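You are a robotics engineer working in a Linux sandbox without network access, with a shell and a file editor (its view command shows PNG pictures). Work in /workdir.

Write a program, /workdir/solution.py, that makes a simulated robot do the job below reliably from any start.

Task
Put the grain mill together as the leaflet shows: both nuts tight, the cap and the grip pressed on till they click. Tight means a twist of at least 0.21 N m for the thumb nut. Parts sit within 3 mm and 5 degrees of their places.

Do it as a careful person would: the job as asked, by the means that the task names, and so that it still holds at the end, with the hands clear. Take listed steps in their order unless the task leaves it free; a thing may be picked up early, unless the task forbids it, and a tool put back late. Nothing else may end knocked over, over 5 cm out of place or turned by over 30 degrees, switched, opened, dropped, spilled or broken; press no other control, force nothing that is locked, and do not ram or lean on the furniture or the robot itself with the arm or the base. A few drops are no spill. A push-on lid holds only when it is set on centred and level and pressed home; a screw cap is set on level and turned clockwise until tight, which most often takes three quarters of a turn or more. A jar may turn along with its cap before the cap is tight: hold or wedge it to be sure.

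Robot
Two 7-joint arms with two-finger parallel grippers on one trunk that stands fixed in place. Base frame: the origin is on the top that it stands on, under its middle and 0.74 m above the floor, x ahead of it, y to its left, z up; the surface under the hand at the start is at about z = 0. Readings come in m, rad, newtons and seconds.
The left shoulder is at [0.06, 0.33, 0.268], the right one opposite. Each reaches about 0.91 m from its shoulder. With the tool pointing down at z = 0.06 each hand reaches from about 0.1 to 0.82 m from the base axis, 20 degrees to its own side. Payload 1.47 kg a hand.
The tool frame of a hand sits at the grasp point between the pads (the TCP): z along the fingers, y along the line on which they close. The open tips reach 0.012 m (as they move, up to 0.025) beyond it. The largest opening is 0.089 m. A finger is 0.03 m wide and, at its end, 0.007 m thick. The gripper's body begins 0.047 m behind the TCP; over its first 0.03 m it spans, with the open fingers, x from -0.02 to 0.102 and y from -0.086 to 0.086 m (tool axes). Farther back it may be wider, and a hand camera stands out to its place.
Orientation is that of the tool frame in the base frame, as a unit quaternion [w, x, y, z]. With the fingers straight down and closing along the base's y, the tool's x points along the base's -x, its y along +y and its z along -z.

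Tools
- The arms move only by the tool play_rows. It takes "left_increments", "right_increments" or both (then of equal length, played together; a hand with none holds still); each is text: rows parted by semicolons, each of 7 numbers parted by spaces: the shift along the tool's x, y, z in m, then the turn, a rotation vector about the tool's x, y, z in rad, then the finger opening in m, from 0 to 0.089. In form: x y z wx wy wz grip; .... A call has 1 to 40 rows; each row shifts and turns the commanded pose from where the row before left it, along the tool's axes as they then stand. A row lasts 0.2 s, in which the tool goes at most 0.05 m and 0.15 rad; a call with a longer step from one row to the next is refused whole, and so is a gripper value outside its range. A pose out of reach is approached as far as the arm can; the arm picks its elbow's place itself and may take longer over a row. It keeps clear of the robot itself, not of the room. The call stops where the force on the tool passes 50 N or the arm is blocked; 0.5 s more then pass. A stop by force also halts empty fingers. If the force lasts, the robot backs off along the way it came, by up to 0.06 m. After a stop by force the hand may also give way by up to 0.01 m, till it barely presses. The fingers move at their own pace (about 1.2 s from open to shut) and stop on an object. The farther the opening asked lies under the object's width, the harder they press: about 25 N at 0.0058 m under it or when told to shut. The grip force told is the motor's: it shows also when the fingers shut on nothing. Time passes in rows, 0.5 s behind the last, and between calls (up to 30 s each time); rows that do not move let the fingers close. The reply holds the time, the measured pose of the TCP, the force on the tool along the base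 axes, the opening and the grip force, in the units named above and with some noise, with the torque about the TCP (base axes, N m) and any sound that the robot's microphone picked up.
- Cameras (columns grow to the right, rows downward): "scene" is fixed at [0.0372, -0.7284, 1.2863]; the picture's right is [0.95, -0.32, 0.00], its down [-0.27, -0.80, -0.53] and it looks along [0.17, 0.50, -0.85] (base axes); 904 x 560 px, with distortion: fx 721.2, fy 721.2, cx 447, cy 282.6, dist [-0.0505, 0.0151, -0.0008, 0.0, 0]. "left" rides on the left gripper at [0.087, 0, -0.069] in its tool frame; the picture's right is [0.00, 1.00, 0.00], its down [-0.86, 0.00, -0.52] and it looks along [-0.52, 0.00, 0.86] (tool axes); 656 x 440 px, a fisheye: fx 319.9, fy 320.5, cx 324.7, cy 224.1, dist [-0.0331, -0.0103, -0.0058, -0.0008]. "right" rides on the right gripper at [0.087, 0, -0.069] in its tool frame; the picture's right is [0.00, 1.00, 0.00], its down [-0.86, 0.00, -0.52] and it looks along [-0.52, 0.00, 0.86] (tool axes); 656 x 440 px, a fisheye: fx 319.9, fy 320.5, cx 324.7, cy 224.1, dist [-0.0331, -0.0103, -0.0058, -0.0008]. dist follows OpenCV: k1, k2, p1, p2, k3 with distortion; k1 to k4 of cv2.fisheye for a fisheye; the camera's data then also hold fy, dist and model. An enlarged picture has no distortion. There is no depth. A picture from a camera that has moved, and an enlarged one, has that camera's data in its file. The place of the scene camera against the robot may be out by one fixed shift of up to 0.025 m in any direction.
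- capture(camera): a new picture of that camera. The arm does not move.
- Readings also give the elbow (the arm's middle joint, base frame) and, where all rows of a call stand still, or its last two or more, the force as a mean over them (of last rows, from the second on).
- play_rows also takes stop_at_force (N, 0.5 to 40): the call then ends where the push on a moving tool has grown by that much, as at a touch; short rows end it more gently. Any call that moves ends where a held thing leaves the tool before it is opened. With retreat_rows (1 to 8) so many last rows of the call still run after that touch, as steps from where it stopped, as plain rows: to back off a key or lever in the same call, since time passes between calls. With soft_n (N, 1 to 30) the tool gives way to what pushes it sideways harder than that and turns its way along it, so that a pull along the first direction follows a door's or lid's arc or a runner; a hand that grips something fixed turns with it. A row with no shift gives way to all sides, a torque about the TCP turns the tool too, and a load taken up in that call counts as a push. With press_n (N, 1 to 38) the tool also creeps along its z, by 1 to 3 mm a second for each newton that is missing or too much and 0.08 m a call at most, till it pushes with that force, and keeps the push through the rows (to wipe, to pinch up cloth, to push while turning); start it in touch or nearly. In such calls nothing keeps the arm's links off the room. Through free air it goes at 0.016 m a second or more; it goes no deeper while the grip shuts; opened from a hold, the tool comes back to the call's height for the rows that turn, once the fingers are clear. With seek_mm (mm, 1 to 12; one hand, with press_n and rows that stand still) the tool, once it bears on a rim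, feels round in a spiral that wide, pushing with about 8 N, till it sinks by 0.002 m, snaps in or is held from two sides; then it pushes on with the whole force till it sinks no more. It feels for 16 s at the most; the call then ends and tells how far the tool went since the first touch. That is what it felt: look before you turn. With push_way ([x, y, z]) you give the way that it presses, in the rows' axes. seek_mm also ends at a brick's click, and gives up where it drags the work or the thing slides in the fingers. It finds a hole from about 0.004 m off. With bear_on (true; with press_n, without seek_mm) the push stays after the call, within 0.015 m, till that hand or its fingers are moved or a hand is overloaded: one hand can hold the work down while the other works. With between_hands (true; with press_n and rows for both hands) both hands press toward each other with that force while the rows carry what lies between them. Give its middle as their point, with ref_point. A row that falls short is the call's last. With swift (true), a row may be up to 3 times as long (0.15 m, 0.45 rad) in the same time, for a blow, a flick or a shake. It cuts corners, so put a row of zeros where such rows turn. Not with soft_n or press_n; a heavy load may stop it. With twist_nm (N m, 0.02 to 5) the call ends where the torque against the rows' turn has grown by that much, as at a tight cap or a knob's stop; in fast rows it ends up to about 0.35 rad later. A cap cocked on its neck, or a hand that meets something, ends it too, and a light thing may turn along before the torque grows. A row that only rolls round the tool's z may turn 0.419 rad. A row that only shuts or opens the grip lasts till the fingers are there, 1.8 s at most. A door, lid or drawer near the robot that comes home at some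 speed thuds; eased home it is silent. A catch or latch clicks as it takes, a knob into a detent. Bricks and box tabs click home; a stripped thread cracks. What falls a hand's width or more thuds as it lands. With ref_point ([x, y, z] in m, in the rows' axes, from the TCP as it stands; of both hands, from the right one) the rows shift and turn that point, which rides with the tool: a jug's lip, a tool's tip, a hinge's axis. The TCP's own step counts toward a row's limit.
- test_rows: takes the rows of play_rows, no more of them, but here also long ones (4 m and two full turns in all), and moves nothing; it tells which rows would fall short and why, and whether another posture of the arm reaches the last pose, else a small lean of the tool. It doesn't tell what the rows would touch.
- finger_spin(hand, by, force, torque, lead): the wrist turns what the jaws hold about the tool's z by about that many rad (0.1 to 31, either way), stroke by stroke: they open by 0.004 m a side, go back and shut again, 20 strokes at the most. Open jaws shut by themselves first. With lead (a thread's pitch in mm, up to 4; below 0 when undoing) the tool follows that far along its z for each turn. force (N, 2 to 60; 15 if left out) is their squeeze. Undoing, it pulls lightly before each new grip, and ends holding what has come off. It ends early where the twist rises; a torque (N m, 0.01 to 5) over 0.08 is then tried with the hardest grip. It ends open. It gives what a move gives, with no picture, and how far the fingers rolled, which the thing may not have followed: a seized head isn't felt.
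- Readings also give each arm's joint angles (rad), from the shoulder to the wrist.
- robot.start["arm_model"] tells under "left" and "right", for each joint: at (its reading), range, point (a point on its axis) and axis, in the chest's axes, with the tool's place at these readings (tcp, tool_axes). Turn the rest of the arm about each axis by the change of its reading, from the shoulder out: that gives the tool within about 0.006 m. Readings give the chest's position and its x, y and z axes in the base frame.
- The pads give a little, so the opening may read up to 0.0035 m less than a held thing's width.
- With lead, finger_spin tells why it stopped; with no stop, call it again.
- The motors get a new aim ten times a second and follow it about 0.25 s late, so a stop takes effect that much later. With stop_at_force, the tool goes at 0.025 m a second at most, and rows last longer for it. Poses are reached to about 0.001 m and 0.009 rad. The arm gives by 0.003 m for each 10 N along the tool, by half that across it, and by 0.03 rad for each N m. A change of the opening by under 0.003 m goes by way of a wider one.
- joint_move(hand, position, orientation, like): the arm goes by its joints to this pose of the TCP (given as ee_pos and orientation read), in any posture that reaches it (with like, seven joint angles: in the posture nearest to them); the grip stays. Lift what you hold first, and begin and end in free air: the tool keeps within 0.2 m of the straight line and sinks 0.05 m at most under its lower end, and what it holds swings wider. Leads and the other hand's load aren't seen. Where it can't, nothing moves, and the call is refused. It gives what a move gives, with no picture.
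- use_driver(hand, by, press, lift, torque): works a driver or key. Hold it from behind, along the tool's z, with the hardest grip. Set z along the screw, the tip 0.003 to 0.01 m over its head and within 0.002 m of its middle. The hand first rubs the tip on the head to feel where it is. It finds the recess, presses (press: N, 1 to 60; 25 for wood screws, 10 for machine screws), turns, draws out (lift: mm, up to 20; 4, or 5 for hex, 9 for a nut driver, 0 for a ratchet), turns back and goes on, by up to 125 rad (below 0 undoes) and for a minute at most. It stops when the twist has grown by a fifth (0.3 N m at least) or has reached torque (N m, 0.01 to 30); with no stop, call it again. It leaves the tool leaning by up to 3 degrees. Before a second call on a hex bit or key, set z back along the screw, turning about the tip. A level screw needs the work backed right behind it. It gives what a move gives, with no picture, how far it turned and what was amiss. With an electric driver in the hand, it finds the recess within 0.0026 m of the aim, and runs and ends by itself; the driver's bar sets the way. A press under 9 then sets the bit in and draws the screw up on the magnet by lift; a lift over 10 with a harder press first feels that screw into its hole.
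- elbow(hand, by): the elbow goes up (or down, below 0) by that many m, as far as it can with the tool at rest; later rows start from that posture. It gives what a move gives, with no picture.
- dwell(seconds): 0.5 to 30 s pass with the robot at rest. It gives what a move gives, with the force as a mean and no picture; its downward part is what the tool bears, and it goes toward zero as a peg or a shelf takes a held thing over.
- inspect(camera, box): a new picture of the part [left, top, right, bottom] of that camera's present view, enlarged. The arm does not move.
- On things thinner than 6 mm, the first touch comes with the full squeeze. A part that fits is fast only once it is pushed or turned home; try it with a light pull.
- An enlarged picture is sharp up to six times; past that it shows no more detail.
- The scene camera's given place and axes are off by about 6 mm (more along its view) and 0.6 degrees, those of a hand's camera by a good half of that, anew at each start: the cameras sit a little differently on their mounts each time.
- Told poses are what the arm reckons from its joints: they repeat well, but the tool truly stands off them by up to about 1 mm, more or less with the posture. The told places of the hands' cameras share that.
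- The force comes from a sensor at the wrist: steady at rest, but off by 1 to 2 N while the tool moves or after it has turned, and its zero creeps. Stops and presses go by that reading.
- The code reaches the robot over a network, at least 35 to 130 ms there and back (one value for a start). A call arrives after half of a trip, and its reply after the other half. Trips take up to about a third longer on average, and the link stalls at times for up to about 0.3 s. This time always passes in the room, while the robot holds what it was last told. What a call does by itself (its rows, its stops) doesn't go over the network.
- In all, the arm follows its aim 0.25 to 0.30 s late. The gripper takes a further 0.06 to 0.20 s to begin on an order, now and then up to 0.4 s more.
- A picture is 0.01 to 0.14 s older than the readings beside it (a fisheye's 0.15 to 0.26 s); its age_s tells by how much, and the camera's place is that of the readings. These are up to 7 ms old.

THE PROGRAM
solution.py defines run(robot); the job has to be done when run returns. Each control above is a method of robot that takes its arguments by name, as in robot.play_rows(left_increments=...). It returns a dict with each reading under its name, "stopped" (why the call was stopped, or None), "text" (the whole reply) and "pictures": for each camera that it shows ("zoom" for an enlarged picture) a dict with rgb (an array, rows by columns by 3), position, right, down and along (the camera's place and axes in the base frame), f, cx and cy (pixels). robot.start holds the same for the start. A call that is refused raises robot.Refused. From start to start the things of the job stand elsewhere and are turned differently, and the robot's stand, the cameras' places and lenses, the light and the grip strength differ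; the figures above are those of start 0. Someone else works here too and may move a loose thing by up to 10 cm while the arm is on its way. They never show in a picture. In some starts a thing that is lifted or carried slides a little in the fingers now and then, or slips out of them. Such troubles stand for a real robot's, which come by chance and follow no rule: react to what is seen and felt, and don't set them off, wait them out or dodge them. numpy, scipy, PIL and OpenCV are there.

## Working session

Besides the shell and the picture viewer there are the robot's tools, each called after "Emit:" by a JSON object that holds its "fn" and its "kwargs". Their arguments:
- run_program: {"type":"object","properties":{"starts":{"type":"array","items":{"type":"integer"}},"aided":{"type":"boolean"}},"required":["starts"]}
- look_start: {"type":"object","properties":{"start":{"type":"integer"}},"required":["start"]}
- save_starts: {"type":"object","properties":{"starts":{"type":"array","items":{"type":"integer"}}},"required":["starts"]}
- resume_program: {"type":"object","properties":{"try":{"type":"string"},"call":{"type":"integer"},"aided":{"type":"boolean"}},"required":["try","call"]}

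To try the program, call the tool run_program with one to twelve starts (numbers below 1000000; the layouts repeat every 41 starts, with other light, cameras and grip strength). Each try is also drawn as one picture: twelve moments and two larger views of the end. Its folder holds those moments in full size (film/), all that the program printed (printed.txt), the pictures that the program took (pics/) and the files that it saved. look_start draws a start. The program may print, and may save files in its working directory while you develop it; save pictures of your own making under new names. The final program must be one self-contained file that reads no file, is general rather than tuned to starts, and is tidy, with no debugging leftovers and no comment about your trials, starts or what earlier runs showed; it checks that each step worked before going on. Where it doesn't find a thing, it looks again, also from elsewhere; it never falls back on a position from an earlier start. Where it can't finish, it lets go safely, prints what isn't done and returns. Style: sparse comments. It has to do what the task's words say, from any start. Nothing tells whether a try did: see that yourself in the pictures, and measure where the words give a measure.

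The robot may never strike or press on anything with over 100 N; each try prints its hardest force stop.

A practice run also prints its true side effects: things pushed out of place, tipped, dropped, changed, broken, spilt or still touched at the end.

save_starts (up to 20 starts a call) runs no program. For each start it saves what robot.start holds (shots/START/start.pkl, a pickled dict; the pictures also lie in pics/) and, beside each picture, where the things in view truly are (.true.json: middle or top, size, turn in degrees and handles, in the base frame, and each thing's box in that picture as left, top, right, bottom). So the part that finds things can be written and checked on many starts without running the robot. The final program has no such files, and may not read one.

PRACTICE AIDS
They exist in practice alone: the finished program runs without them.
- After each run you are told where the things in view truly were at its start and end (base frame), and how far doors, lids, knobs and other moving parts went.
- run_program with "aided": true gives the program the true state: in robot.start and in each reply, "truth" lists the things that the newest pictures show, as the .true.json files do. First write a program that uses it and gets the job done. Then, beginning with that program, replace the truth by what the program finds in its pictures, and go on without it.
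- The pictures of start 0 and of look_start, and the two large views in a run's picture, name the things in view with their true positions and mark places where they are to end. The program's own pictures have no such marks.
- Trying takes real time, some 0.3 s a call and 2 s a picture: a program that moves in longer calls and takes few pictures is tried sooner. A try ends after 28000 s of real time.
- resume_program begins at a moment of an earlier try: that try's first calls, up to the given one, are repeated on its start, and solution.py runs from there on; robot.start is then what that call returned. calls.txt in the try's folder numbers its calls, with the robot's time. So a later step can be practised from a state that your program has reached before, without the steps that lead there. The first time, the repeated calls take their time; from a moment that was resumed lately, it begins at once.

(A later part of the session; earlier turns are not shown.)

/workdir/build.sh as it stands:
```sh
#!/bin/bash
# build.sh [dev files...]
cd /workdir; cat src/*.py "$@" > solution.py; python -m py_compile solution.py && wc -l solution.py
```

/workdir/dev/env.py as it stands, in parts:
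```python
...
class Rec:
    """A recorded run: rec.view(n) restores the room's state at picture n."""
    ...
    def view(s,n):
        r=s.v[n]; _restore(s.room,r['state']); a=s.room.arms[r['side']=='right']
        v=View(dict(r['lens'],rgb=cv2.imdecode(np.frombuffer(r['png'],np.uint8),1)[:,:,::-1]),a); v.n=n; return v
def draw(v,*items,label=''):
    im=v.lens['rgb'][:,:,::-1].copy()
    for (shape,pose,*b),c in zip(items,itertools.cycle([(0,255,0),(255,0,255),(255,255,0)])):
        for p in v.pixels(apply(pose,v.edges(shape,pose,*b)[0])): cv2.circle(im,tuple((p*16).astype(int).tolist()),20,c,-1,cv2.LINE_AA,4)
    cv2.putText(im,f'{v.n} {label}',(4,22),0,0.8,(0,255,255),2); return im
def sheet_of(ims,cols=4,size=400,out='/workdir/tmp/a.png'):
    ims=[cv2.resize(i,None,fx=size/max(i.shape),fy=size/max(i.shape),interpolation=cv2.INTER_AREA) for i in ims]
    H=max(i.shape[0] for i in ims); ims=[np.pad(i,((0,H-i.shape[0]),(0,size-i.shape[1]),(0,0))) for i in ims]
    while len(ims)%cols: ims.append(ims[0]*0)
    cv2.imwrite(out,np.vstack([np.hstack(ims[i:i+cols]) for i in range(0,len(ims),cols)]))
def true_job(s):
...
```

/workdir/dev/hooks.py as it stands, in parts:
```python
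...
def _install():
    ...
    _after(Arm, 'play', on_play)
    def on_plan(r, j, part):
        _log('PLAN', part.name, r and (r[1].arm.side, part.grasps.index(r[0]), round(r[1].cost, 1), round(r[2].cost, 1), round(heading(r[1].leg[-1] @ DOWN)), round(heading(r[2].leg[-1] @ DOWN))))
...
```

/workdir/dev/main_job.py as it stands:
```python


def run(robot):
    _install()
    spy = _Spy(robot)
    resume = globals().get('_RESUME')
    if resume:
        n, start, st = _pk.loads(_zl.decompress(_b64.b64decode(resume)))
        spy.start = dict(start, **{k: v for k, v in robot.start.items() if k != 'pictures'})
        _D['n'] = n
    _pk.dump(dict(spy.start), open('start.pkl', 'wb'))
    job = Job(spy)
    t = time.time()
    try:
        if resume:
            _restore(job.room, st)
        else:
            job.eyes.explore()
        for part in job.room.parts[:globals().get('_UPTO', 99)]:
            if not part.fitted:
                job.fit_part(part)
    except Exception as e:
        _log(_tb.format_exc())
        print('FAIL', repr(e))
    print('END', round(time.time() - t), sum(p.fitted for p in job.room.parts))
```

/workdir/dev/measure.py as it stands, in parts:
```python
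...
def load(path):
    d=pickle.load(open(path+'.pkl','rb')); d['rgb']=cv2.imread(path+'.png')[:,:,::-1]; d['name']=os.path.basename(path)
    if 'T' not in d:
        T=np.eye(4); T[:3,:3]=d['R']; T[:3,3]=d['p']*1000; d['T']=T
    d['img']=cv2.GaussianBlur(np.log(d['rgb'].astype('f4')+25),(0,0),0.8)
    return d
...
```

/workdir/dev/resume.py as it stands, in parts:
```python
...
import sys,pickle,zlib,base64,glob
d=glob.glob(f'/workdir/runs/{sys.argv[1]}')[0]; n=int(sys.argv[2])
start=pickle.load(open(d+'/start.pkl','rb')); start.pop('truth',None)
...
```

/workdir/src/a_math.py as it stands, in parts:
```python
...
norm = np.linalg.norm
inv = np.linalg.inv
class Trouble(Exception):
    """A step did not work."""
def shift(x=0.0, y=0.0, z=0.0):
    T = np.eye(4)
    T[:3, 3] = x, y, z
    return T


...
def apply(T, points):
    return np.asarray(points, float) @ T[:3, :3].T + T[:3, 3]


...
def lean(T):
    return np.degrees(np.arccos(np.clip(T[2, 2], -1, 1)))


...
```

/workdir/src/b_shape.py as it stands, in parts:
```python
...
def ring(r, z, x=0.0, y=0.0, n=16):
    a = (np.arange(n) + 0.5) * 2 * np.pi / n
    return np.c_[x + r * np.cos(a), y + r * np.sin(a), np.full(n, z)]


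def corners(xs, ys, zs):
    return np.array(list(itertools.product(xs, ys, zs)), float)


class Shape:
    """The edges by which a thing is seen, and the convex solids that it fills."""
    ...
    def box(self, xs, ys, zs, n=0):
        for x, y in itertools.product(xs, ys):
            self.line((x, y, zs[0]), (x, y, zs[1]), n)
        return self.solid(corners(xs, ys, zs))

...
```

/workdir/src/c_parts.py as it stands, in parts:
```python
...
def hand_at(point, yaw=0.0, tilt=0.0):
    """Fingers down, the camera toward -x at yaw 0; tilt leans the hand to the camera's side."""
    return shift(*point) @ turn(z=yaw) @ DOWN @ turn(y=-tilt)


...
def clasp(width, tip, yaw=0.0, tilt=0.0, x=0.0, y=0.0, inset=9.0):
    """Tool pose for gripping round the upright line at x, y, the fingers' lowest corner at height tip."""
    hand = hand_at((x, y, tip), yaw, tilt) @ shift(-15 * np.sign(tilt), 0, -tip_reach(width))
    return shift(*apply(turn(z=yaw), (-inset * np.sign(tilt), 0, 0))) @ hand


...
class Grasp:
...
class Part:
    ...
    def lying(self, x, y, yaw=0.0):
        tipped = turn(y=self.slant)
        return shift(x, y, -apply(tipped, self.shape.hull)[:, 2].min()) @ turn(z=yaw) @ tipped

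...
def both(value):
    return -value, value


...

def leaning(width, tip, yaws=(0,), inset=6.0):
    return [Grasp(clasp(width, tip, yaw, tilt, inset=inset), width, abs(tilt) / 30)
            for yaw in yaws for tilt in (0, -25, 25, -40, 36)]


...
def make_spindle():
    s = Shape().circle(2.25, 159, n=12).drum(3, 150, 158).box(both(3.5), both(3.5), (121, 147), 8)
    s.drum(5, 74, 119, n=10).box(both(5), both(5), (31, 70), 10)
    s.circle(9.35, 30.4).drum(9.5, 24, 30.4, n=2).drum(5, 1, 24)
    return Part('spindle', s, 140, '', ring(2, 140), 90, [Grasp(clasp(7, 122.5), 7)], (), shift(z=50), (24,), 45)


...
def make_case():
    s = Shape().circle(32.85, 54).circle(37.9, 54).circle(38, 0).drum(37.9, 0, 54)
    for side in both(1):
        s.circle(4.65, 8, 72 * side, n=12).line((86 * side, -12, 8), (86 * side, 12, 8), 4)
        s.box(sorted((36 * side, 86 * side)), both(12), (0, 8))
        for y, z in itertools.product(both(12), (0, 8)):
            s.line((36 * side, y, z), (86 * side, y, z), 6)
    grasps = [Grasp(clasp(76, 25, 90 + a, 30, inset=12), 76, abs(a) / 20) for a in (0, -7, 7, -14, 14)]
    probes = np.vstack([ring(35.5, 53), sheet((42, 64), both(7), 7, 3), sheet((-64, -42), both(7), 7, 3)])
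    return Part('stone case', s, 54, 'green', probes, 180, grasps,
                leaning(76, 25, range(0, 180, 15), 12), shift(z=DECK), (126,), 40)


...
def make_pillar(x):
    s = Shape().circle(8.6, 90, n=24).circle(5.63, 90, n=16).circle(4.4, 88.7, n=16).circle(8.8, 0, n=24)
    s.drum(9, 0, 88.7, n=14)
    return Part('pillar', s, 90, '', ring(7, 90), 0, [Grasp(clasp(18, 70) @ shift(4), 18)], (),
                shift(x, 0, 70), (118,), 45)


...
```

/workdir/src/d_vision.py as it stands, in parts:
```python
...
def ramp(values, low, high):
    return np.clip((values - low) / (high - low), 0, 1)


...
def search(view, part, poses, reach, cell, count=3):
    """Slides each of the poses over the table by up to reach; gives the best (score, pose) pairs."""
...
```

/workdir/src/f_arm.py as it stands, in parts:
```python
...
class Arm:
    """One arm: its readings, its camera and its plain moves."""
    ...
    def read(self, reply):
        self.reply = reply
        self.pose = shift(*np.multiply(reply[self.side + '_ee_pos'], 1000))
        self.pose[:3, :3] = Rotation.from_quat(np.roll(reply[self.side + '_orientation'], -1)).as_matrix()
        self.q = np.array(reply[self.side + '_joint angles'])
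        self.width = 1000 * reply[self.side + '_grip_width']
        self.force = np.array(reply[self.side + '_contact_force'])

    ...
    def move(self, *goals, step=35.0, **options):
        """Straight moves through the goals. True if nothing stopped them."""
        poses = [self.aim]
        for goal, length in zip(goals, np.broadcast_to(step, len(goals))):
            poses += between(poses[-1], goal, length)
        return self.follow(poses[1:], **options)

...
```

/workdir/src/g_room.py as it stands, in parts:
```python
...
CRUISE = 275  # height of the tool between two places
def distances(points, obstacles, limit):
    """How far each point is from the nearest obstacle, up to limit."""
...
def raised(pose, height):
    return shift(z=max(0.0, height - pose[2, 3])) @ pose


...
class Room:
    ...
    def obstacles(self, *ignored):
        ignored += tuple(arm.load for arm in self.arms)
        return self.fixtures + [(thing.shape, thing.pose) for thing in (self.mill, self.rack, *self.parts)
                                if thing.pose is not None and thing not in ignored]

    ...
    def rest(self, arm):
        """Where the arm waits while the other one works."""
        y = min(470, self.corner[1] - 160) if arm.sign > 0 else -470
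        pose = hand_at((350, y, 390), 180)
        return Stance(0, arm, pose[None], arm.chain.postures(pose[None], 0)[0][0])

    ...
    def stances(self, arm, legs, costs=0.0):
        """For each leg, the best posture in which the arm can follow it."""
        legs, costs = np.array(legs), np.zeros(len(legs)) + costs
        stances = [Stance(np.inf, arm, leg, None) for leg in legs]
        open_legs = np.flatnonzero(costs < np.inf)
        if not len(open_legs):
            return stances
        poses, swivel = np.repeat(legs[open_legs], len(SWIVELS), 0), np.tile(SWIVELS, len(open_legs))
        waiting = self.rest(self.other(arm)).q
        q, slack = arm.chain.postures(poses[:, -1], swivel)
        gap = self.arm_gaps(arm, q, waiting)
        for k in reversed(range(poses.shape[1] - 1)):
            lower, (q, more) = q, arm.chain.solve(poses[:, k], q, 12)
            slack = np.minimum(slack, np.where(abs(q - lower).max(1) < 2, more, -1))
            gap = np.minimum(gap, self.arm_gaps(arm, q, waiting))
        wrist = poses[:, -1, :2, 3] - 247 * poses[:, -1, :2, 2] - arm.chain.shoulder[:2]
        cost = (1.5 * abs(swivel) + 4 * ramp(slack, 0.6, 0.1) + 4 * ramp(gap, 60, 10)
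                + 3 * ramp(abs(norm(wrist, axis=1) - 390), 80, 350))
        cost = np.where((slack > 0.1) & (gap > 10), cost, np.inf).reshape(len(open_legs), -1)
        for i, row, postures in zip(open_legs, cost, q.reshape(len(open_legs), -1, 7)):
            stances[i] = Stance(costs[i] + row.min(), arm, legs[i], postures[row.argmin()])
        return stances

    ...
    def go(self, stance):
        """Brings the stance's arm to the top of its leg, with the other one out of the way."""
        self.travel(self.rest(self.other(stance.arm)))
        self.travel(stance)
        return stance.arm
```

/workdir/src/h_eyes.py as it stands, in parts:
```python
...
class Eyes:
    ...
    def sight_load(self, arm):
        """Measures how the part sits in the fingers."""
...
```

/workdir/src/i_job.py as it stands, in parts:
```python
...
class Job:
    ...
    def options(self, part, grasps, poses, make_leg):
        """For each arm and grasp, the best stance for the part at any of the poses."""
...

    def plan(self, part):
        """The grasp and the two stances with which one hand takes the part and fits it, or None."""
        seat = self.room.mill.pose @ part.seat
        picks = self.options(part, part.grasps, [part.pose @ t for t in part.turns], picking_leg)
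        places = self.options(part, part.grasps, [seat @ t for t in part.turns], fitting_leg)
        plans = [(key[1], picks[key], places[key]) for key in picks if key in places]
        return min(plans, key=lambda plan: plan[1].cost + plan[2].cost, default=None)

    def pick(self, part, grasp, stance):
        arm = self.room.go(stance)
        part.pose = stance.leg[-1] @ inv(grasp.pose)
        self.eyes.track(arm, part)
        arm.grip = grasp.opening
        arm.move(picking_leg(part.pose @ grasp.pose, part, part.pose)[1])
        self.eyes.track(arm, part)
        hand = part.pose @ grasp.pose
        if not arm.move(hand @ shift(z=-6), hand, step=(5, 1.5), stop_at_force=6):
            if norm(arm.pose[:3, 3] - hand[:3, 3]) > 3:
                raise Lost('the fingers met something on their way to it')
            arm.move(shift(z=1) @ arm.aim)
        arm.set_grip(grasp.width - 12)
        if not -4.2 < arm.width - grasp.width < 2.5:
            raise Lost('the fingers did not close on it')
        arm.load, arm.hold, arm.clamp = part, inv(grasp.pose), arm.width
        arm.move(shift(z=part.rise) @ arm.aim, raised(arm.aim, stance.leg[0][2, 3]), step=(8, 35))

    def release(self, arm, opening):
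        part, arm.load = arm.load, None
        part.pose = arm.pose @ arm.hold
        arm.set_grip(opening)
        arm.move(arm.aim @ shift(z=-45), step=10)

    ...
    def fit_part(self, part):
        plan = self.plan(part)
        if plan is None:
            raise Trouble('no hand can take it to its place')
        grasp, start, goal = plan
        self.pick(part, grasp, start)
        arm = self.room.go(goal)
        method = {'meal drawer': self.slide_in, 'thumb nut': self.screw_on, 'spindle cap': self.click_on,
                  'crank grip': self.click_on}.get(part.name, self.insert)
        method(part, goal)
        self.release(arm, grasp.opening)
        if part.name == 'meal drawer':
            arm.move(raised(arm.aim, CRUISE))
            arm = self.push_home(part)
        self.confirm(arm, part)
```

```bash
cd /workdir && python - <<'E'
p='src/g_room.py'; s=open(p).read()
s=s.replace("""        y = min(470, self.corner[1] - 160) if arm.sign > 0 else -470
        pose = hand_at((350, y, 390), 180)
""","""        x, y, _ = arm.chain.shoulder
        out = min(250 * arm.sign, self.corner[1] - 160 - y)
        pose = hand_at((x + np.sqrt(320 ** 2 - out ** 2), y + out, 390), 180)
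""")
s=s.replace("(slack > 0.1)","(slack > 0.08)")
open(p,'w').write(s)
p='src/c_parts.py'; s=open(p).read()
s=s.replace("[Grasp(clasp(76, 25, 90 + a, 30, inset=12), 76, abs(a) / 20) for a in (0, -7, 7, -14, 14)]","[Grasp(clasp(76, 18, 90, 35, inset=13), 76)]")
s=s.replace("""def leaning(width, tip, yaws=(0,), inset=6.0):
    return [Grasp(clasp(width, tip, yaw, tilt, inset=inset), width, abs(tilt) / 30)
            for yaw in yaws for tilt in (0, -25, 25, -40, 36)]""","""def leaning(width, tip, yaws=(0,), inset=6.0, tilts=(0, -22, 22, -40, 36)):
    return [Grasp(clasp(width, tip, yaw, tilt, inset=inset), width, abs(tilt) / 10)
            for yaw in yaws for tilt in tilts]""")
s=s.replace("""    return Part('spindle', s, 140, '', ring(2, 140), 90, [Grasp(clasp(7, 122.5), 7)], (), shift""","""    grasps = leaning(7, 122.5, inset=10, tilts=(0, -20, 20))
    return Part('spindle', s, 140, '', ring(2, 140), 90, grasps, (), shift""")
s=s.replace("""    return Part('pillar', s, 90, '', ring(7, 90), 0, [Grasp(clasp(18, 70) @ shift(4), 18)], (),
                shift(x""","""    grasps = [Grasp(clasp(18, 68) @ shift(aside), 18) for aside in both(4)]
    grasps += leaning(18, 64, inset=8, tilts=both(20))
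    return Part('pillar', s, 90, '', ring(7, 90), 0, grasps, (), shift(x""")
open(p,'w').write(s)
p='src/i_job.py'; s=open(p).read()
s=s.replace("""    def pick(self""","""    def free_spot(self, part, arm, grasp):
        \"\"\"A stance for setting the part down where a hand can take it for fitting, or None.\"\"\"
        room = self.room
        front, left = room.corner
        spots = corners(np.arange(130, front - 130, 35), np.arange(left - 1080, left - 130, 35), (4,))
        space = distances(spots, [*room.obstacles(part), self.drawer_way()], 150) - part.shape.radius
        strain = abs(norm(spots[:, :2] - arm.chain.shoulder[:2], axis=1) - 380)
        order = np.argsort(ramp(strain, 60, 200) + ramp(space, 90, 20))
        for x, y, _ in spots[order][space[order] > 20][:24:3]:
            poses = [part.lying(x, y, yaw) for yaw in range(0, 360, 20)]
            stance = self.options(part, [grasp], poses, picking_leg).get((arm, grasp))
            if stance and self.plan(part, stance.leg[-1] @ inv(grasp.pose)):
                return stance

    def drawer_way(self):
        drawer = self.room.parts[0]
        return Shape().box(both(65), (-80 if drawer.fitted else -215, -65), (0, 60)), self.room.mill.pose

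    def move_aside(self, part):
        picks = self.options(part, [*part.grasps, *part.holds], [part.pose @ t for t in part.turns], picking_leg)
        for (arm, grasp), start in sorted(picks.items(), key=lambda pick: pick[1].cost)[:4]:
            goal = self.free_spot(part, arm, grasp)
            if goal:
                self.pick(part, grasp, start)
                return self.set_down(goal, grasp)
        raise Trouble('no hand can take it')

    def set_down(self, stance, grasp):
        arm = self.room.go(stance)
        self.eyes.sight_load(arm)
        hand = stance.leg[-1]
        hand = shift(z=-apply(hand @ arm.hold, arm.load.shape.hull)[:, 2].min()) @ hand
        arm.move(shift(z=60) @ hand)
        arm.move(shift(z=5) @ hand, shift(z=-3) @ hand, step=(5, 1), stop_at_force=4)
        self.release(arm, grasp.opening)
        arm.move(raised(arm.aim, CRUISE))

    def pick(self""")
s=s.replace("""    def plan(self, part):
        \"\"\"The grasp and the two stances with which one hand takes the part and fits it, or None.\"\"\"""","""    def plan(self, part, pose):
        \"\"\"The grasp and the two stances with which one hand takes the part from pose and fits it, or None.\"\"\"""")
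s=s.replace("picks = self.options(part, part.grasps, [part.pose @ t for","picks = self.options(part, part.grasps, [pose @ t for")
s=s.replace("""        plan = self.plan(part)
        if plan is None:
""","""        plan = self.plan(part, part.pose)
        if plan is None:
            self.move_aside(part)
            plan = self.plan(part, part.pose)
        if plan is None:
""")
open(p,'w').write(s)
E
sed -i 's/def on_plan(r, j, part)/def on_plan(r, j, part, pose)/' dev/hooks.py
cat > tmp/t8.py <<'E'
exec(open('/workdir/dev/env.py').read())
def sw(self,pose,q): self.pose=self.aim=pose; self.q=q; return True
Arm.swing=sw
def pick(j,part,g,st):
    a=j.room.go(st); a.load,a.hold,a.width=part,inv(g.pose),g.width; j.note=f"[{st.arm.side[0]} t{180-lean(g.pose):.0f} {st.cost:.0f}]"
def down(j,st,g):
    a=j.room.go(st); a.load.pose=st.leg[-1]@inv(g.pose); a.load=None
Job.pick=pick; Job.set_down=down
for s in map(int,sys.argv[1:]):
    job=true_job(s); room=job.room; o=[]; t=time.time()
    for part in room.parts:
        if part.pose is not None:
          try:
            r=job.plan(part,part.pose)
            if not r:
                job.move_aside(part); o.append(part.name+job.note); r=job.plan(part,part.pose)
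            if r[1].cost>8: o.append(f'{part.name} dear {r[1].cost:.0f}')
            pick(job,part,*r[:2]); down(job,r[2],r[0])
          except Trouble as e:
            o.append(f'{part.name} {part.pose[:2,3]} FAIL {e}')
            for a in room.arms: a.load=None
        part.pose=room.mill.pose@part.seat; part.fitted=True
    print(s,'|'.join(o),round(time.time()-t),flush=True)
E
export OMP_NUM_THREADS=1 OPENBLAS_NUM_THREADS=1; python tmp/t8.py 0 1 2 3 4 5 6 7 8 9 > tmp/o1.txt & python tmp/t8.py 10 11 12 13 14 15 16 17 18 19 > tmp/o2.txt; wait; cat tmp/o1.txt tmp/o2.txt
```

```text
0 stone case[l t22 3]|thumb nut[l t22 4]|thumb nut[r t36 8]|crank[r t25 6] 12
1 crank [ 104.44 -235.55] FAIL no hand can take it 8
2 bed stone[r t22 5]|thumb nut[r t36 4]|crank dear 12 12
3 meal drawer [433.03 221.91] FAIL no hand can take it|bed stone dear 11|runner stone [ -3. 422.] FAIL the left arm finds no way|feed worm [-45. 227.] FAIL the left arm finds no way|spindle cap[r t22 7]|crank grip[l t22 4] 17
4 spindle cap[l t22 5] 14
5 stone case [371. 286.] FAIL the right arm finds no way|thumb nut dear 9|crank[r t25 6]|crank grip[l t22 6] 19
6 bearing bush[r t36 9]|thumb nut[r t22 2]|thumb nut[r t36 7]|crank dear 10|crank grip[l t40 8] 24
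7 thumb nut[r t36 7]|crank grip[r t22 4] 16
8 bed stone[r t22 5]|thumb nut[l t22 5]|crank grip[r t36 4] 19
9 bearing bush[l t22 4]|thumb nut[l t36 8]|thumb nut[r t36 5]|crank [ 335.4 -386. ] FAIL no hand can take it 22
10 thumb nut[r t36 5]|crank[r t25 7]|crank grip[r t36 6] 13
11 bearing bush[r t36 7]|stone case[r t0 0]|thumb nut[r t36 4]|spindle cap[r t36 9]|crank grip[l t22 7] 18
12 bed stone[r t22 3]|runner stone dear 9|thumb nut[r t22 2]|crank [ 112.9  -141.84] FAIL no hand can take it|spindle cap[r t36 6] 13
13 crank [ 168.81 -150.23] FAIL no hand can take it|spindle cap[r t36 8]|crank grip[r t36 6] 14
14 bed stone[r t22 4]|thumb nut[l t40 9]|spindle cap[l t22 5] 19
15 bed stone[l t36 4]|thumb nut[l t22 3]|crank grip[r t36 6] 19
16 thumb nut[r t36 7] 14
17 bearing bush dear 8|thumb nut[l t22 5]|spindle cap[r t36 7]|crank grip[r t40 8] 18
18 bed stone[l t36 8]|thumb nut[r t22 6] 16
19 runner stone [ 34. 211.] FAIL the left arm finds no way|feed worm [269.  -7.] FAIL no hand can take it|stone case [363. 238.] FAIL the right arm finds no way|thumb nut[l t40 8] 22
```

```bash
cd /workdir && ./build.sh dev/hooks.py dev/main_job.py
```

```text
1547 solution.py
```

Emit:
{"fn": "run_program", "kwargs": {"starts": [0,16], "aided": true}}

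```text
start 0: the program ran to its end; ended at 445 s after 262 calls; force stops 0; side effects: mill hopper is still touched; picture: runs/008_start0/film.png
truly, at the start (base frame, m): meal drawer middle [0.659, 0.154, 0.019], turned 140.0 degrees; bearing bush middle [0.362, 0.209, 0.012], turned 72.0 degrees; bed stone middle [0.269, 0.247, 0.009], turned -148.0 degrees; spindle middle [0.405, -0.146, 0.09], turned -96.0 degrees; runner stone middle [0.475, 0.138, 0.01], turned 87.0 degrees; feed worm middle [0.475, 0.007, 0.011], turned -63.0 degrees; stone case middle [0.279, 0.468, 0.027], turned -35.0 degrees; grain hopper middle [0.547, 0.46, 0.023], turned 159.0 degrees; bridge bar middle [0.455, -0.237, 0.026], turned -96.0 degrees; pillar middle [0.396, -0.23, 0.053], turned -96.0 degrees; pillar middle [0.388, -0.305, 0.053], turned -96.0 degrees; crank middle [0.203, -0.235, 0.015], turned -20.0 degrees; thumb nut middle [0.077, -0.045, 0.008], turned -91.0 degrees; thumb nut middle [0.103, -0.24, 0.008], turned 94.0 degrees; spindle cap middle [0.388, -0.424, 0.008], turned 113.0 degrees; crank grip middle [0.531, -0.23, 0.025], turned 146.0 degrees
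truly, at the end (base frame, m): meal drawer middle [0.342, 0.036, 0.027], turned -90.0 degrees; bearing bush middle [0.358, 0.035, 0.062], turned -138.0 degrees; bed stone middle [0.358, 0.035, 0.071], turned 90.0 degrees; spindle middle [0.357, 0.035, 0.13], turned -89.0 degrees; runner stone middle [0.358, 0.035, 0.091], turned 1.0 degrees; feed worm middle [0.357, 0.034, 0.112], turned -179.0 degrees; stone case middle [0.359, 0.034, 0.089], turned -90.0 degrees; grain hopper middle [0.545, 0.459, 0.023], turned 158.0 degrees; bridge bar middle [0.455, -0.237, 0.026], turned -96.0 degrees; pillar middle [0.395, -0.231, 0.053], turned -96.0 degrees; pillar middle [0.388, -0.305, 0.053], turned -96.0 degrees; crank middle [0.203, -0.235, 0.015], turned -20.0 degrees; thumb nut middle [0.077, -0.045, 0.008], turned -91.0 degrees; thumb nut middle [0.103, -0.24, 0.008], turned 94.0 degrees; spindle cap middle [0.388, -0.424, 0.008], turned 113.0 degrees; crank grip middle [0.531, -0.23, 0.025], turned 146.0 degrees
FAIL Lost('the fingers did not close on it')
END 697 7

start 16: the program ran to its end; ended at 130 s after 96 calls; force stops 0; side effects: mill drawer is still touched; picture: runs/008_start16/film.png
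truly, at the start (base frame, m): meal drawer middle [0.375, 0.229, 0.019], turned 76.0 degrees; bearing bush middle [0.191, 0.104, 0.012], turned 21.0 degrees; bed stone middle [0.507, 0.052, 0.009], turned 42.0 degrees; spindle middle [0.462, -0.186, 0.09], turned -92.0 degrees; runner stone middle [0.374, 0.352, 0.01], turned -27.0 degrees; feed worm middle [0.486, 0.21, 0.011], turned -33.0 degrees; stone case middle [0.272, 0.473, 0.027], turned 85.0 degrees; grain hopper middle [0.575, 0.351, 0.023], turned 171.0 degrees; bridge bar middle [0.519, -0.274, 0.026], turned -92.0 degrees; pillar middle [0.459, -0.271, 0.053], turned -92.0 degrees; pillar middle [0.455, -0.346, 0.053], turned -92.0 degrees; crank middle [0.179, 0.003, 0.015], turned -12.0 degrees; thumb nut middle [0.182, -0.299, 0.008], turned 47.0 degrees; thumb nut middle [0.318, -0.361, 0.008], turned -68.0 degrees; spindle cap middle [0.286, -0.179, 0.008], turned -122.0 degrees; crank grip middle [0.286, -0.102, 0.025], turned -109.0 degrees
truly, at the end (base frame, m): meal drawer middle [0.218, 0.034, 0.046], turned -90.0 degrees; bearing bush middle [0.191, 0.104, 0.012], turned 21.0 degrees; bed stone middle [0.507, 0.052, 0.009], turned 42.0 degrees; spindle middle [0.462, -0.186, 0.09], turned -92.0 degrees; runner stone middle [0.374, 0.352, 0.01], turned -27.0 degrees; feed worm middle [0.486, 0.21, 0.011], turned -33.0 degrees; stone case middle [0.272, 0.473, 0.027], turned 85.0 degrees; grain hopper middle [0.575, 0.351, 0.023], turned 171.0 degrees; bridge bar middle [0.519, -0.274, 0.026], turned -92.0 degrees; pillar middle [0.459, -0.271, 0.053], turned -92.0 degrees; pillar middle [0.455, -0.346, 0.053], turned -92.0 degrees; crank middle [0.18, 0.003, 0.015], turned -12.0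 degrees; thumb nut middle [0.182, -0.299, 0.008], turned 47.0 degrees; thumb nut middle [0.318, -0.361, 0.008], turned -68.0 degrees; spindle cap middle [0.286, -0.179, 0.008], turned -122.0 degrees; crank grip middle [0.286, -0.102, 0.025], turned -109.0 degrees
FAIL Trouble('it does not go into the slot')
END 231 0
```

```bash
cd /workdir; cat > dev/show.py <<'E'
# show.py RUN from to [grep-v pattern]
import sys,glob,re
d=glob.glob(f'/workdir/runs/{sys.argv[1]}')[0]; a,b=int(sys.argv[2]),int(sys.argv[3]); skip=sys.argv[4] if len(sys.argv)>4 else 'swing|examine'
n=0
for l in open(d+'/log.txt'):
    m=re.match(r'\[(\d+) (\d+)s\] *',l)
    if m: n=int(m[1]); l=f'{n} '+l[m.end():]
    if a<=n<=b and not re.search(skip,l):
        l=re.sub(r'-?\d+\.\d\d',lambda m:m[0] if abs(float(m[0]))<1 and 'play' not in l else f'{float(m[0]):.1f}',l)
        l=re.sub(r' +',' ',l).replace('[ ','[').replace(' ]',']').replace("'stop_at_force'",'saf').replace('np.float64','').replace('-0.0 ','0 ').replace('0.','.') if 0 else re.sub(r' +',' ',l).replace('[ ','[').replace(' ]',']').replace("'stop_at_force'",'saf').replace('np.float64','')
        if 'part' in l: l=re.sub(r' at \[[^\]]*\]','',l)
        l=re.sub(r'(err \[[^\]]*\]) \[[^\]]*\]',r'\1',l)
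        print(l.rstrip()[:330])
E
python dev/show.py 008_start0 83 175; python dev/show.py 008_start16 80 100
```

```text
84 ===== meal drawer
84 PLAN meal drawer ('left', 0, (2.7), (9.1), 50, 180)
86 judge meal drawer 0.69 [-1.5 -0.23 0.79] [-0.01 0.01 -0.06]
86 track meal drawer (650.6 144.4 0.92 h139.7 l0.0)
87 play left 7 {} True at [657.9 153.3 73.6] err [-0.5 -0.3 0.3] F [-0.3 0.3 -0.3] w 88.9
88 judge meal drawer 0.83 [-0.1 0.48 -0.9] [0.12 0. -0.15]
88 track meal drawer (650.4 144.0 0.02 h139.6 l0.1)
89 play left 13 {saf: 6} True at [658.6 153.4 28.] err [0.4 0.2 0.6] F [0.1 -0.2 -0.2] w 88.9
90 play left 1 {} True at [658.2 153.6 28.4] err [0.0 0.4 1.0] F [0.6 -0.2 2.] w 80.7
91 play left 13 {} True err [-0.3 0.3 -0.3] F [-0.3 -0.2 -0.5] w 80.7 part [-109.5 292.0 259.8] [0.1 0.1 -130.3]
94 sight_load 0.73 [0.02 0.06 0.84] [0.02 -0.29 0.03] w 80.7
95 play left 7 {} True err [-0.2 0.6 -0.6] F [-0.1 0.4 -1.5] w 80.7 part [-0.4 -128.7 31.5] [-0.4 -0.2 -0.2]
96 sight_mill 0.83 [-0.32 0.07 0.13] [-0. 0. 0.05]
97 sight_load 0.76 [0.01 -0.09 0.96] [-0.19 -0.07 -0.08] w 80.7
98 play left 28 {saf: 6} True err [0.6 0.2 -0.9] F [0. 0. -0.8] w 80.7 part [-0.2 -68.9 8.5] [-0.2 -0.1 0.0]
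99 play left 1 {} True at [276.9 34.9 37.3] err [0.2 0.3 -0.7] F [0. -0.2 0.2] w 88.9
100 play left 5 {} True at [276.6 34.8 82.6] err [-0.0 0.3 -0.4] F [0. -0.2 0.1] w 88.9
101 play left 6 {} True at [275.4 35. 274.5] err [-1.2 0.5 -0.5] F [0.2 -0.1 -0.1] w 88.9
105 play right 1 {} True at [184. 34.1 274.7] err [-0.1 -0.5 -0.3] F [-0.1 -0.4 0.2] w 0.0
106 play right 6 {} True at [184.2 34.4 85.3] err [0.1 -0.2 -0.7] F [0.2 -0.1 0.1] w 0.0
107 play right 9 {saf: 6} True at [184.1 34.1 46.3] err [-0.0 -0.5 0.3] F [0.2 -0.1 0.5] w 0.0
108 play right 22 {saf: 5} True at [255.4 34.8 46.7] err [-0.2 0.1 0.7] F [-0.6 0.2 0.] w 0.0
109 play right 1 {} True at [243.6 34.1 46.5] err [-0.0 -0.6 0.5] F [0.1 0.2 -0.2] w 0.0
110 play right 2 {} True at [243.3 34.7 116.3] err [-0.3 0.0 0.3] F [0.6 0. -0.3] w 0.0
112 play right 5 {} True at [243.5 34.7 275.4] err [-0.1 0.0 0.4] F [-0.5 0.1 -0.3] w 88.9
113 sight_fitted meal drawer 0.59 [-0.08 -7.2 8.6] [-1.1 -0.66 -0.5]
113 ===== bearing bush
113 PLAN bearing bush ('left', 0, (2.1), (7.9), -135, 15)
117 judge bearing bush 0.46 [0.19 0.56 0.] [-0. -0. -0.]
117 track bearing bush (362.9 209.3 0.08 h-135.0 l0.0)
118 play left 7 {} True at [363.3 209.1 82.7] err [0.5 -0.2 -0.5] F [-0.1 -0.1 -0.1] w 33.7
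119 judge bearing bush 0.85 [0.36 0.07 0.03] [0. -0.01 -0.]
119 track bearing bush (362.6 209.0 0.11 h-135.0 l0.0)
120 play left 13 {saf: 6} True at [363.1 209. 38.1] err [0.5 0.0 -0.1] F [0. 0.1 0.2] w 33.7
121 play left 1 {} True at [363.2 208.9 38.1] err [0.6 -0.1 -0.1] F [0.1 0. 0.2] w 22.0
122 play left 11 {} True err [0.2 0.7 -0.7] F [-0.1 -0.1 -0.2] w 22.0 part [-174.7 4.8 259.2] [-0.1 -0.2 -44.9]
125 sight_load 0.98 [-0.43 0.04 -0.06] [0.1 -0.05 0.] w 22.0
126 play left 5 {} True err [0.3 -0.7 0.0] F [-0.1 -0.5 0.2] w 22.0 part [0.6 0.3 90.0] [0.1 -0. 105.2]
127 sight_mill 0.74 [-0.49 0.11 -0.1] [-0.02 0.02 -0.01]
128 sight_load 0.97 [-0.49 0.08 -0.05] [0.07 -0.02 -0.] w 22.0
129 . play_rows {saf: 5} stopped in row 20 (left hand): the force on the tool changed by as much as was asked; the commanded pose now lies on the row's line, as far along as the tool got
129 play left 20 {saf: 5} False err [-0.1 -0.3 3.2] F [0.2 -0.1 0.] w 22.0 part [0.3 -0.1 49.9] [0.1 0.0 105.3]
130 play left 1 {} True at [357.6 34.4 87.8] err [0. 0. -0.1] F [0.1 0.3 -0.3] w 34.1
131 play left 5 {} True at [357.7 34.6 133.5] err [0.1 0.3 0.6] F [0.3 0.3 -0.2] w 34.1
133 play left 5 {} True at [357.7 34.9 274.9] err [0.1 0.6 -0.1] F [0.1 0.1 -0.1] w 88.4
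134 sight_fitted bearing bush 0.84 [0.28 0.29 49.7] [-0.01 -0.14 105.3]
134 ===== bed stone
134 PLAN bed stone ('right', 5, (3.3), (4.7), -28, -150)
138 judge bed stone 0.97 [0.07 -0.37 -0.05] [0.02 0. 0.09]
138 track bed stone (268.5 247.5 0.19 h-147.7 l0.0)
139 play right 7 {} True at [268.9 247.3 69.9] err [0.4 -0.2 0.7] F [-0.4 0.8 -0.3] w 69.5
140 judge bed stone 0.91 [-0.71 0.34 1.2] [0.01 0.02 -0.16]
140 track bed stone (269.3 247.6 1.4 h-147.8 l0.1)
141 play right 12 {saf: 6} True at [269.2 247.5 25.6] err [-0.1 -0.1 0.2] F [0.1 0.1 0.2] w 69.5
142 play right 1 {} True at [269.2 247.4 25.7] err [-0.1 -0.2 0.3] F [0. 0.1 0.5] w 58.1
143 play right 11 {} True err [0. -0.4 0.6] F [0. 0.2 -1.] w 58.1 part [-212.2 -89.0 260.6] [-0.1 -0.1 -57.8]
146 sight_load 0.95 [0.38 -0.06 1.3] [-0.05 -0.14 0.01] w 58.1
147 play right 5 {} True err [0.4 -0.3 0.8] F [1.2 2.7 -1.9] w 58.1 part [0.3 0.4 102.8] [-0.0 -0.2 -179.7]
148 sight_mill 0.91 [0.14 -0.36 0.21] [-0.04 -0.02 -0.07]
149 sight_load 0.96 [0.42 -0.06 1.3] [-0.08 -0.06 -0.] w 58.1
150 . play_rows {saf: 5} stopped in row 22 (right hand): the force on the tool changed by as much as was asked; the commanded pose now lies on the row's line, as far along as the tool got
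150 play right 22 {saf: 5} False err [0.3 0.5 2.7] F [0.2 0. 0.5] w 58.1 part [-0.5 0.3 62.2] [0.0 0. 179.9]
151 play right 1 {} True at [357.8 35. 87.6] err [0. 0. 0.] F [0.1 -0.3 0.3] w 70.4
152 play right 5 {} True at [357.3 34.7 133.] err [-0.5 -0.2 0.4] F [-0.1 -0.1 0.2] w 70.4
154 play right 5 {} True at [356.9 34.5 275.1] err [-0.9 -0.4 0.1] F [0. 0.2 0.3] w 88.9
155 sight_fitted bed stone 0.88 [-0.12 -0.26 61.8] [-0.01 0.22 179.9]
155 ===== spindle
155 PLAN spindle ('right', 0, (0.0), (0.0), -96, -90)
157 judge spindle 0.80 [-0.93 -0.05 -0.01] [-0.04 -0.02 -1.1]
157 track spindle (404.5 -145.5 10.9 h-97.1 l0.1)
158 play right 6 {} True at [404.3 -145.5 202.1] err [-0.4 -0.2 -0.6] F [-0.2 -0.8 0.4] w 18.7
159 judge spindle 0.84 [-0.07 -0.52 -0.02] [-0.02 -0.21 -0.58]
159 track spindle (404.0 -145.4 10.9 h-97.7 l0.3)
160 play right 12 {saf: 6} True at [403.5 -144.6 157.9] err [-0.7 0.1 0.2] F [0.1 -0.1 -0.2] w 18.7
161 play right 1 {} True at [403.8 -144.5 157.9] err [-0.4 0.2 0.2] F [0.7 0. -0.1] w 6.8
162 play right 12 {} True err [-0.6 -0.1 -0.9] F [0. -0.1 -1.2] w 6.8 part [180.9 44.7 258.] [-0.4 -0.6 -7.6]
165 sight_load 0.89 [-0.23 -0.06 0.35] [-0.03 -0.01 0.83] w 6.8
166 play right 5 {} True err [-0.2 0.6 0.4] F [0. 0.2 -1.1] w 6.8 part [-0.6 -0.1 102.4] [0.1 0.0 0.1]
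167 sight_mill 0.83 [0.38 -0.06 0.05] [-0.01 -0.04 -0.02]
168 sight_load 0.92 [-0.75 -0.04 0.75] [0.09 0.24 1.4] w 6.8
169 . play_rows {saf: 5} stopped in row 23 (right hand): the force on the tool changed by as much as was asked; the commanded pose now lies on the row's line, as far along as the tool got
169 play right 23 {saf: 5} False err [-0.1 1.1 4.] F [-0.1 0.3 0.3] w 6.8 part [-0.8 -1.0 50.6] [-0.3 -0.1 -0.0]
170 play right 1 {} True at [357.7 35.5 197.9] err [-0.3 -1. -0.2] F [0.1 0.4 0.2] w 19.1
171 play right 5 {} True at [357.7 35.7 242.8] err [-0.5 -1.1 -0.3] F [0.1 0.4 -0.2] w 19.1
173 play right 2 {} True at [357.6 35.6 283.1] err [-0.6 -1.2 0.] F [-0.2 0. 0.2] w 88.9
174 sight_fitted spindle 0.77 [-0.43 -0.82 51.0] [0.03 -0.03 0.05]
174 ===== runner stone
174 PLAN runner stone ('left', 0, (0.8), (2.3), -93, 180)
82 ===== meal drawer
82 PLAN meal drawer ('left', 1, (1.6), (9.1), 167, 0)
84 judge meal drawer 0.73 [-0.47 -1.0 0.14] [0.02 0. -0.34]
84 track meal drawer (361.9 231.6 0.48 h76.5 l0.0)
85 play left 7 {} True at [373.9 229.1 72.9] err [0.3 0.3 0.1] F [0.4 3.2 1.5] w 88.8
86 judge meal drawer 0.74 [0.43 -0.6 -0.27] [-0.02 0.01 0.05]
86 track meal drawer (362.6 231.9 0.21 h76.5 l0.0)
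87 play left 12 {saf: 6} True at [374.8 229.4 27.5] err [0.5 0.3 -0.1] F [-0.2 0.2 0.1] w 88.8
88 play left 1 {} True at [374.9 229.4 27.8] err [0.6 0.3 0.2] F [-0.3 0. 1.] w 80.8
89 play left 13 {} True err [-0.2 0.6 -0.1] F [0.4 0.1 -0.9] w 80.8 part [-198.1 4. 259.8] [-0.2 -0.1 166.3]
92 sight_load 0.74 [-0.85 -0.09 0.84] [0.03 -0.38 -0.12] w 80.8
93 play left 7 {} True err [0.1 0.5 0.2] F [-0.4 -3.3 -1.3] w 80.8 part [-0.5 -127.3 32.5] [0.4 -0.0 0.4]
94 sight_mill 0.00 [0. 0. 0.] [-0. -0. -0.]
95 sight_load 0.74 [-1.1 -0.09 0.92] [0. -0.45 -0.16] w 80.8
96 . play_rows {saf: 6} stopped in row 5 (left hand): the force on the tool changed by as much as was asked; the commanded pose now lies on the row's line, as far along as the tool got
96 play left 29 {saf: 6} False err [-57.6 -0.6 17.5] F [0.4 -0.6 1.1] w 80.8 part [0.5 -126.8 27.1] [0.5 -0.1 0.3]
96 Traceback (most recent call last):
 File "solution.py", line 1543, in run
 job.fit_part(part)
 ~~~~~~~~~~~~^^^^^^
 File "solution.py", line 1521, in fit_part
 return old_fit(j, part)
 File "solution.py", line 1402, in fit_part
 method(part, goal)
 ~~~~~~^^^^^^^^^^^^
 File "solution.py", line 1342, in slide_in
 raise Trouble('it does not go into the slot')
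<run_path>.Trouble: it does not go into the slot
```

```bash
cd /workdir && sed -i "s/        if 'part' in l: /        l=l.replace('the force on the tool changed by as much as was asked; the commanded pose now lies on the row\\\\'s line, as far along as the tool got','force')\n        if 'part' in l: /" dev/show.py; python dev/show.py 008_start0 175 265 'swing|track|play \w+ \d+ \{\} True at'
cat > dev/see.py <<'E'
# see.py RUN size cols n1 n2 ... : recorded views with the model (state at the next picture) drawn in
exec(open('/workdir/dev/env.py').read())
ims=[]; size,cols=int(sys.argv[1]),int(sys.argv[2])
for a in sys.argv[3:]:
    if '_' in a: r=Rec(a); continue
    plain=a.endswith('p'); v=r.view(int(a.rstrip('p'))); room=r.room
    items=[] if plain else [*v.load,*[(t.shape,t.pose,room.obstacles(t)) for t in (room.mill,*room.parts) if t.pose is not None and t is not v.arm.load]]
    ims.append(draw(v,*items))
sheet_of(ims,cols,size)
E
python dev/see.py 480 4 008_start16 91 92 94 008_start0 111 182 185 257 259
```

```text
178 judge runner stone 0.85 [1.5 1.5 0.14] [-0.01 -0.02 0.04]
180 judge runner stone 0.84 [-0.7 -0.2 0.31] [-0.02 0.04 -0.02]
181 play left 12 {saf: 6} True at [475.5 146.4 27.4] err [-0.1 -0.5 -0.5] F [0. 0. 0.] w 69.5
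187 sight_load 0.88 [0.24 -0.02 -0.16] [-0.02 -0.18 0.05] w 57.2
189 sight_mill 0.85 [-0.86 -0.23 0.11] [0.03 0.05 0.11]
189 sight_fitted spindle 0.65 [0.14 -0.51 50.6] [-0.24 0.14 0.11]
190 sight_load 0.88 [0.23 -0.03 -0.15] [-0.03 -0.18 0.03] w 57.2
191 play left 40 {saf: 5} True err [-0.2 -0.6 -1.4] F [-0.3 0.2 -1.6] w 57.2 part [0.6 -0.3 136.7] [-0.1 -0.1 -89.8]
192 . play_rows {saf: 5} stopped in row 22 (left hand): force
192 play left 23 {saf: 5} False err [0.2 -0.5 3.6] F [-0.3 0.1 0.4] w 57.2 part [0.5 0.2 80.5] [-0.1 -0.1 -89.8]
197 sight_fitted runner stone 0.62 [0.18 0.28 80.5] [-0.03 -0.16 -89.2]
197 ===== feed worm
197 PLAN feed worm ('right', 1, (1.0), (5.8), 127, 10)
201 judge feed worm 0.78 [-0.58 -0.69 -0.09] [0. 0.02 0.07]
203 judge feed worm 0.89 [0.9 0.48 -0.22] [0. -0.01 -0.04]
204 play right 13 {saf: 6} True at [480.2 2. 30.6] err [-0.2 1.2 0.8] F [-0.1 0.2 -0.1] w 34.8
210 sight_load 1.0 [0.43 0.02 0.52] [-0.02 -0.07 0.1] w 22.9
212 sight_mill 0.89 [-0. 0.06 -0.19] [0.04 -0. 0.04]
212 sight_fitted spindle 0.81 [0.1 -0.53 50.5] [0.06 0.01 0.88]
213 sight_load 1.0 [0.42 0.04 0.5] [-0.02 -0.12 0.12] w 22.9
214 play right 40 {saf: 5} True err [-0.1 -0.4 -1.1] F [0.1 0. -0.4] w 22.9 part [0.5 0. 129.5] [-0.0 -0.2 90.8]
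215 . play_rows {saf: 5} stopped in row 16 (right hand): force
215 play right 16 {saf: 5} False err [-0.2 0.1 3.0] F [0.7 0. 0.5] w 22.9 part [-0.1 -0.0 100.4] [0.3 -0.2 90.7]
220 sight_fitted feed worm 0.76 [0.3 -0.47 100.2] [-0.09 0.16 90.8]
220 ===== stone case
220 PLAN stone case None
220 PLAN stone case ('left', 0, (0.7), (1.9), 150, -180)
224 judge stone case 0.65 [-0.87 0.89 0.13] [-0.01 0.02 0.52]
226 judge stone case 0.74 [-0. -0.18 0.07] [-0.01 0.09 -0.46]
227 play left 12 {saf: 6} True at [283.5 468.3 46.] err [-0.1 -0.6 0.2] F [0. 0. 0.3] w 88.9
231 sight_load 0.81 [-0.4 -0.02 1.2] [-0.21 0.95 -0.22] w 75.9
233 play left 20 {saf: 4} True err [0.3 0.2 0.9] F [0.3 0.7 -0.2] w 75.9 part [-249.2 87.2 -0.7] [-1.1 -0.6 150.3]
236 PLAN stone case ('left', 0, (0.7), (1.9), 150, -180)
238 judge stone case 0.63 [-0.47 0.52 0.1] [0.13 -0.11 0.27]
240 judge stone case 0.76 [0.44 0.34 0.14] [-0.04 -0.29 0.47]
241 play left 13 {saf: 6} True at [453.6 279.9 39.7] err [0.4 -0.0 -0.0] F [0.1 0.1 0.1] w 87.6
246 sight_load 0.86 [-0.05 -0.2 -0.32] [0.23 0.09 0.1] w 75.9
248 sight_mill 0.81 [-0.03 0.05 0.12] [0.03 -0.01 0.]
249 sight_load 0.88 [-0.09 -0.16 -0.27] [0.29 0.12 0.15] w 75.9
250 play left 40 {saf: 5} True err [-1.1 -0.2 -1.1] F [-0.1 0.2 -1.9] w 75.9 part [0.1 -1.0 74.5] [0.1 -0.2 180.0]
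251 . play_rows {saf: 5} stopped in row 9 (left hand): force
251 play left 9 {saf: 5} False err [-0.9 -0.1 2.5] F [0. 0. -2.1] w 75.9 part [0.1 -0.8 61.7] [0.0 0.2 -179.9]
256 sight_fitted stone case 0.68 [0.21 0.11 61.8] [0.12 -0.05 179.8]
256 ===== grain hopper
256 PLAN grain hopper ('left', 1, (0.0), (0.2), -105, 150)
258 judge grain hopper 0.96 [-0.75 2.5 0.09] [0.02 0.01 0.]
260 judge grain hopper 0.80 [-0.16 -0.68 1.5] [0.07 0.07 0.]
261 play left 13 {saf: 6} True at [495.5 472.4 45.8] err [0.0 -0.5 -0.0] F [0.1 -0.1 0.] w 16.7
262 Traceback (most recent call last):
 File "solution.py", line 1543, in run
 job.fit_part(part)
 ~~~~~~~~~~~~^^^^^^
 File "solution.py", line 1521, in fit_part
 return old_fit(j, part)
 File "solution.py", line 1398, in fit_part
 self.pick(part, grasp, start)
 ~~~~~~~~~^^^^^^^^^^^^^^^^^^^^
 File "solution.py", line 1515, in pick
 return old_pick(j, part, grasp, stance)
 File "solution.py", line 1268, in pick
 raise Lost('the fingers did not close on it')
<run_path>.Lost: the fingers did not close on it
Traceback (most recent call last):
  File "/workdir/dev/see.py", line 6, in <module>
    plain=a.endswith('p'); v=r.view(int(a.rstrip('p'))); room=r.room
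                             ~~~~~~^^^^^^^^^^^^^^^^^^^^
  File "<string>", line 18, in view
KeyError: 182
```

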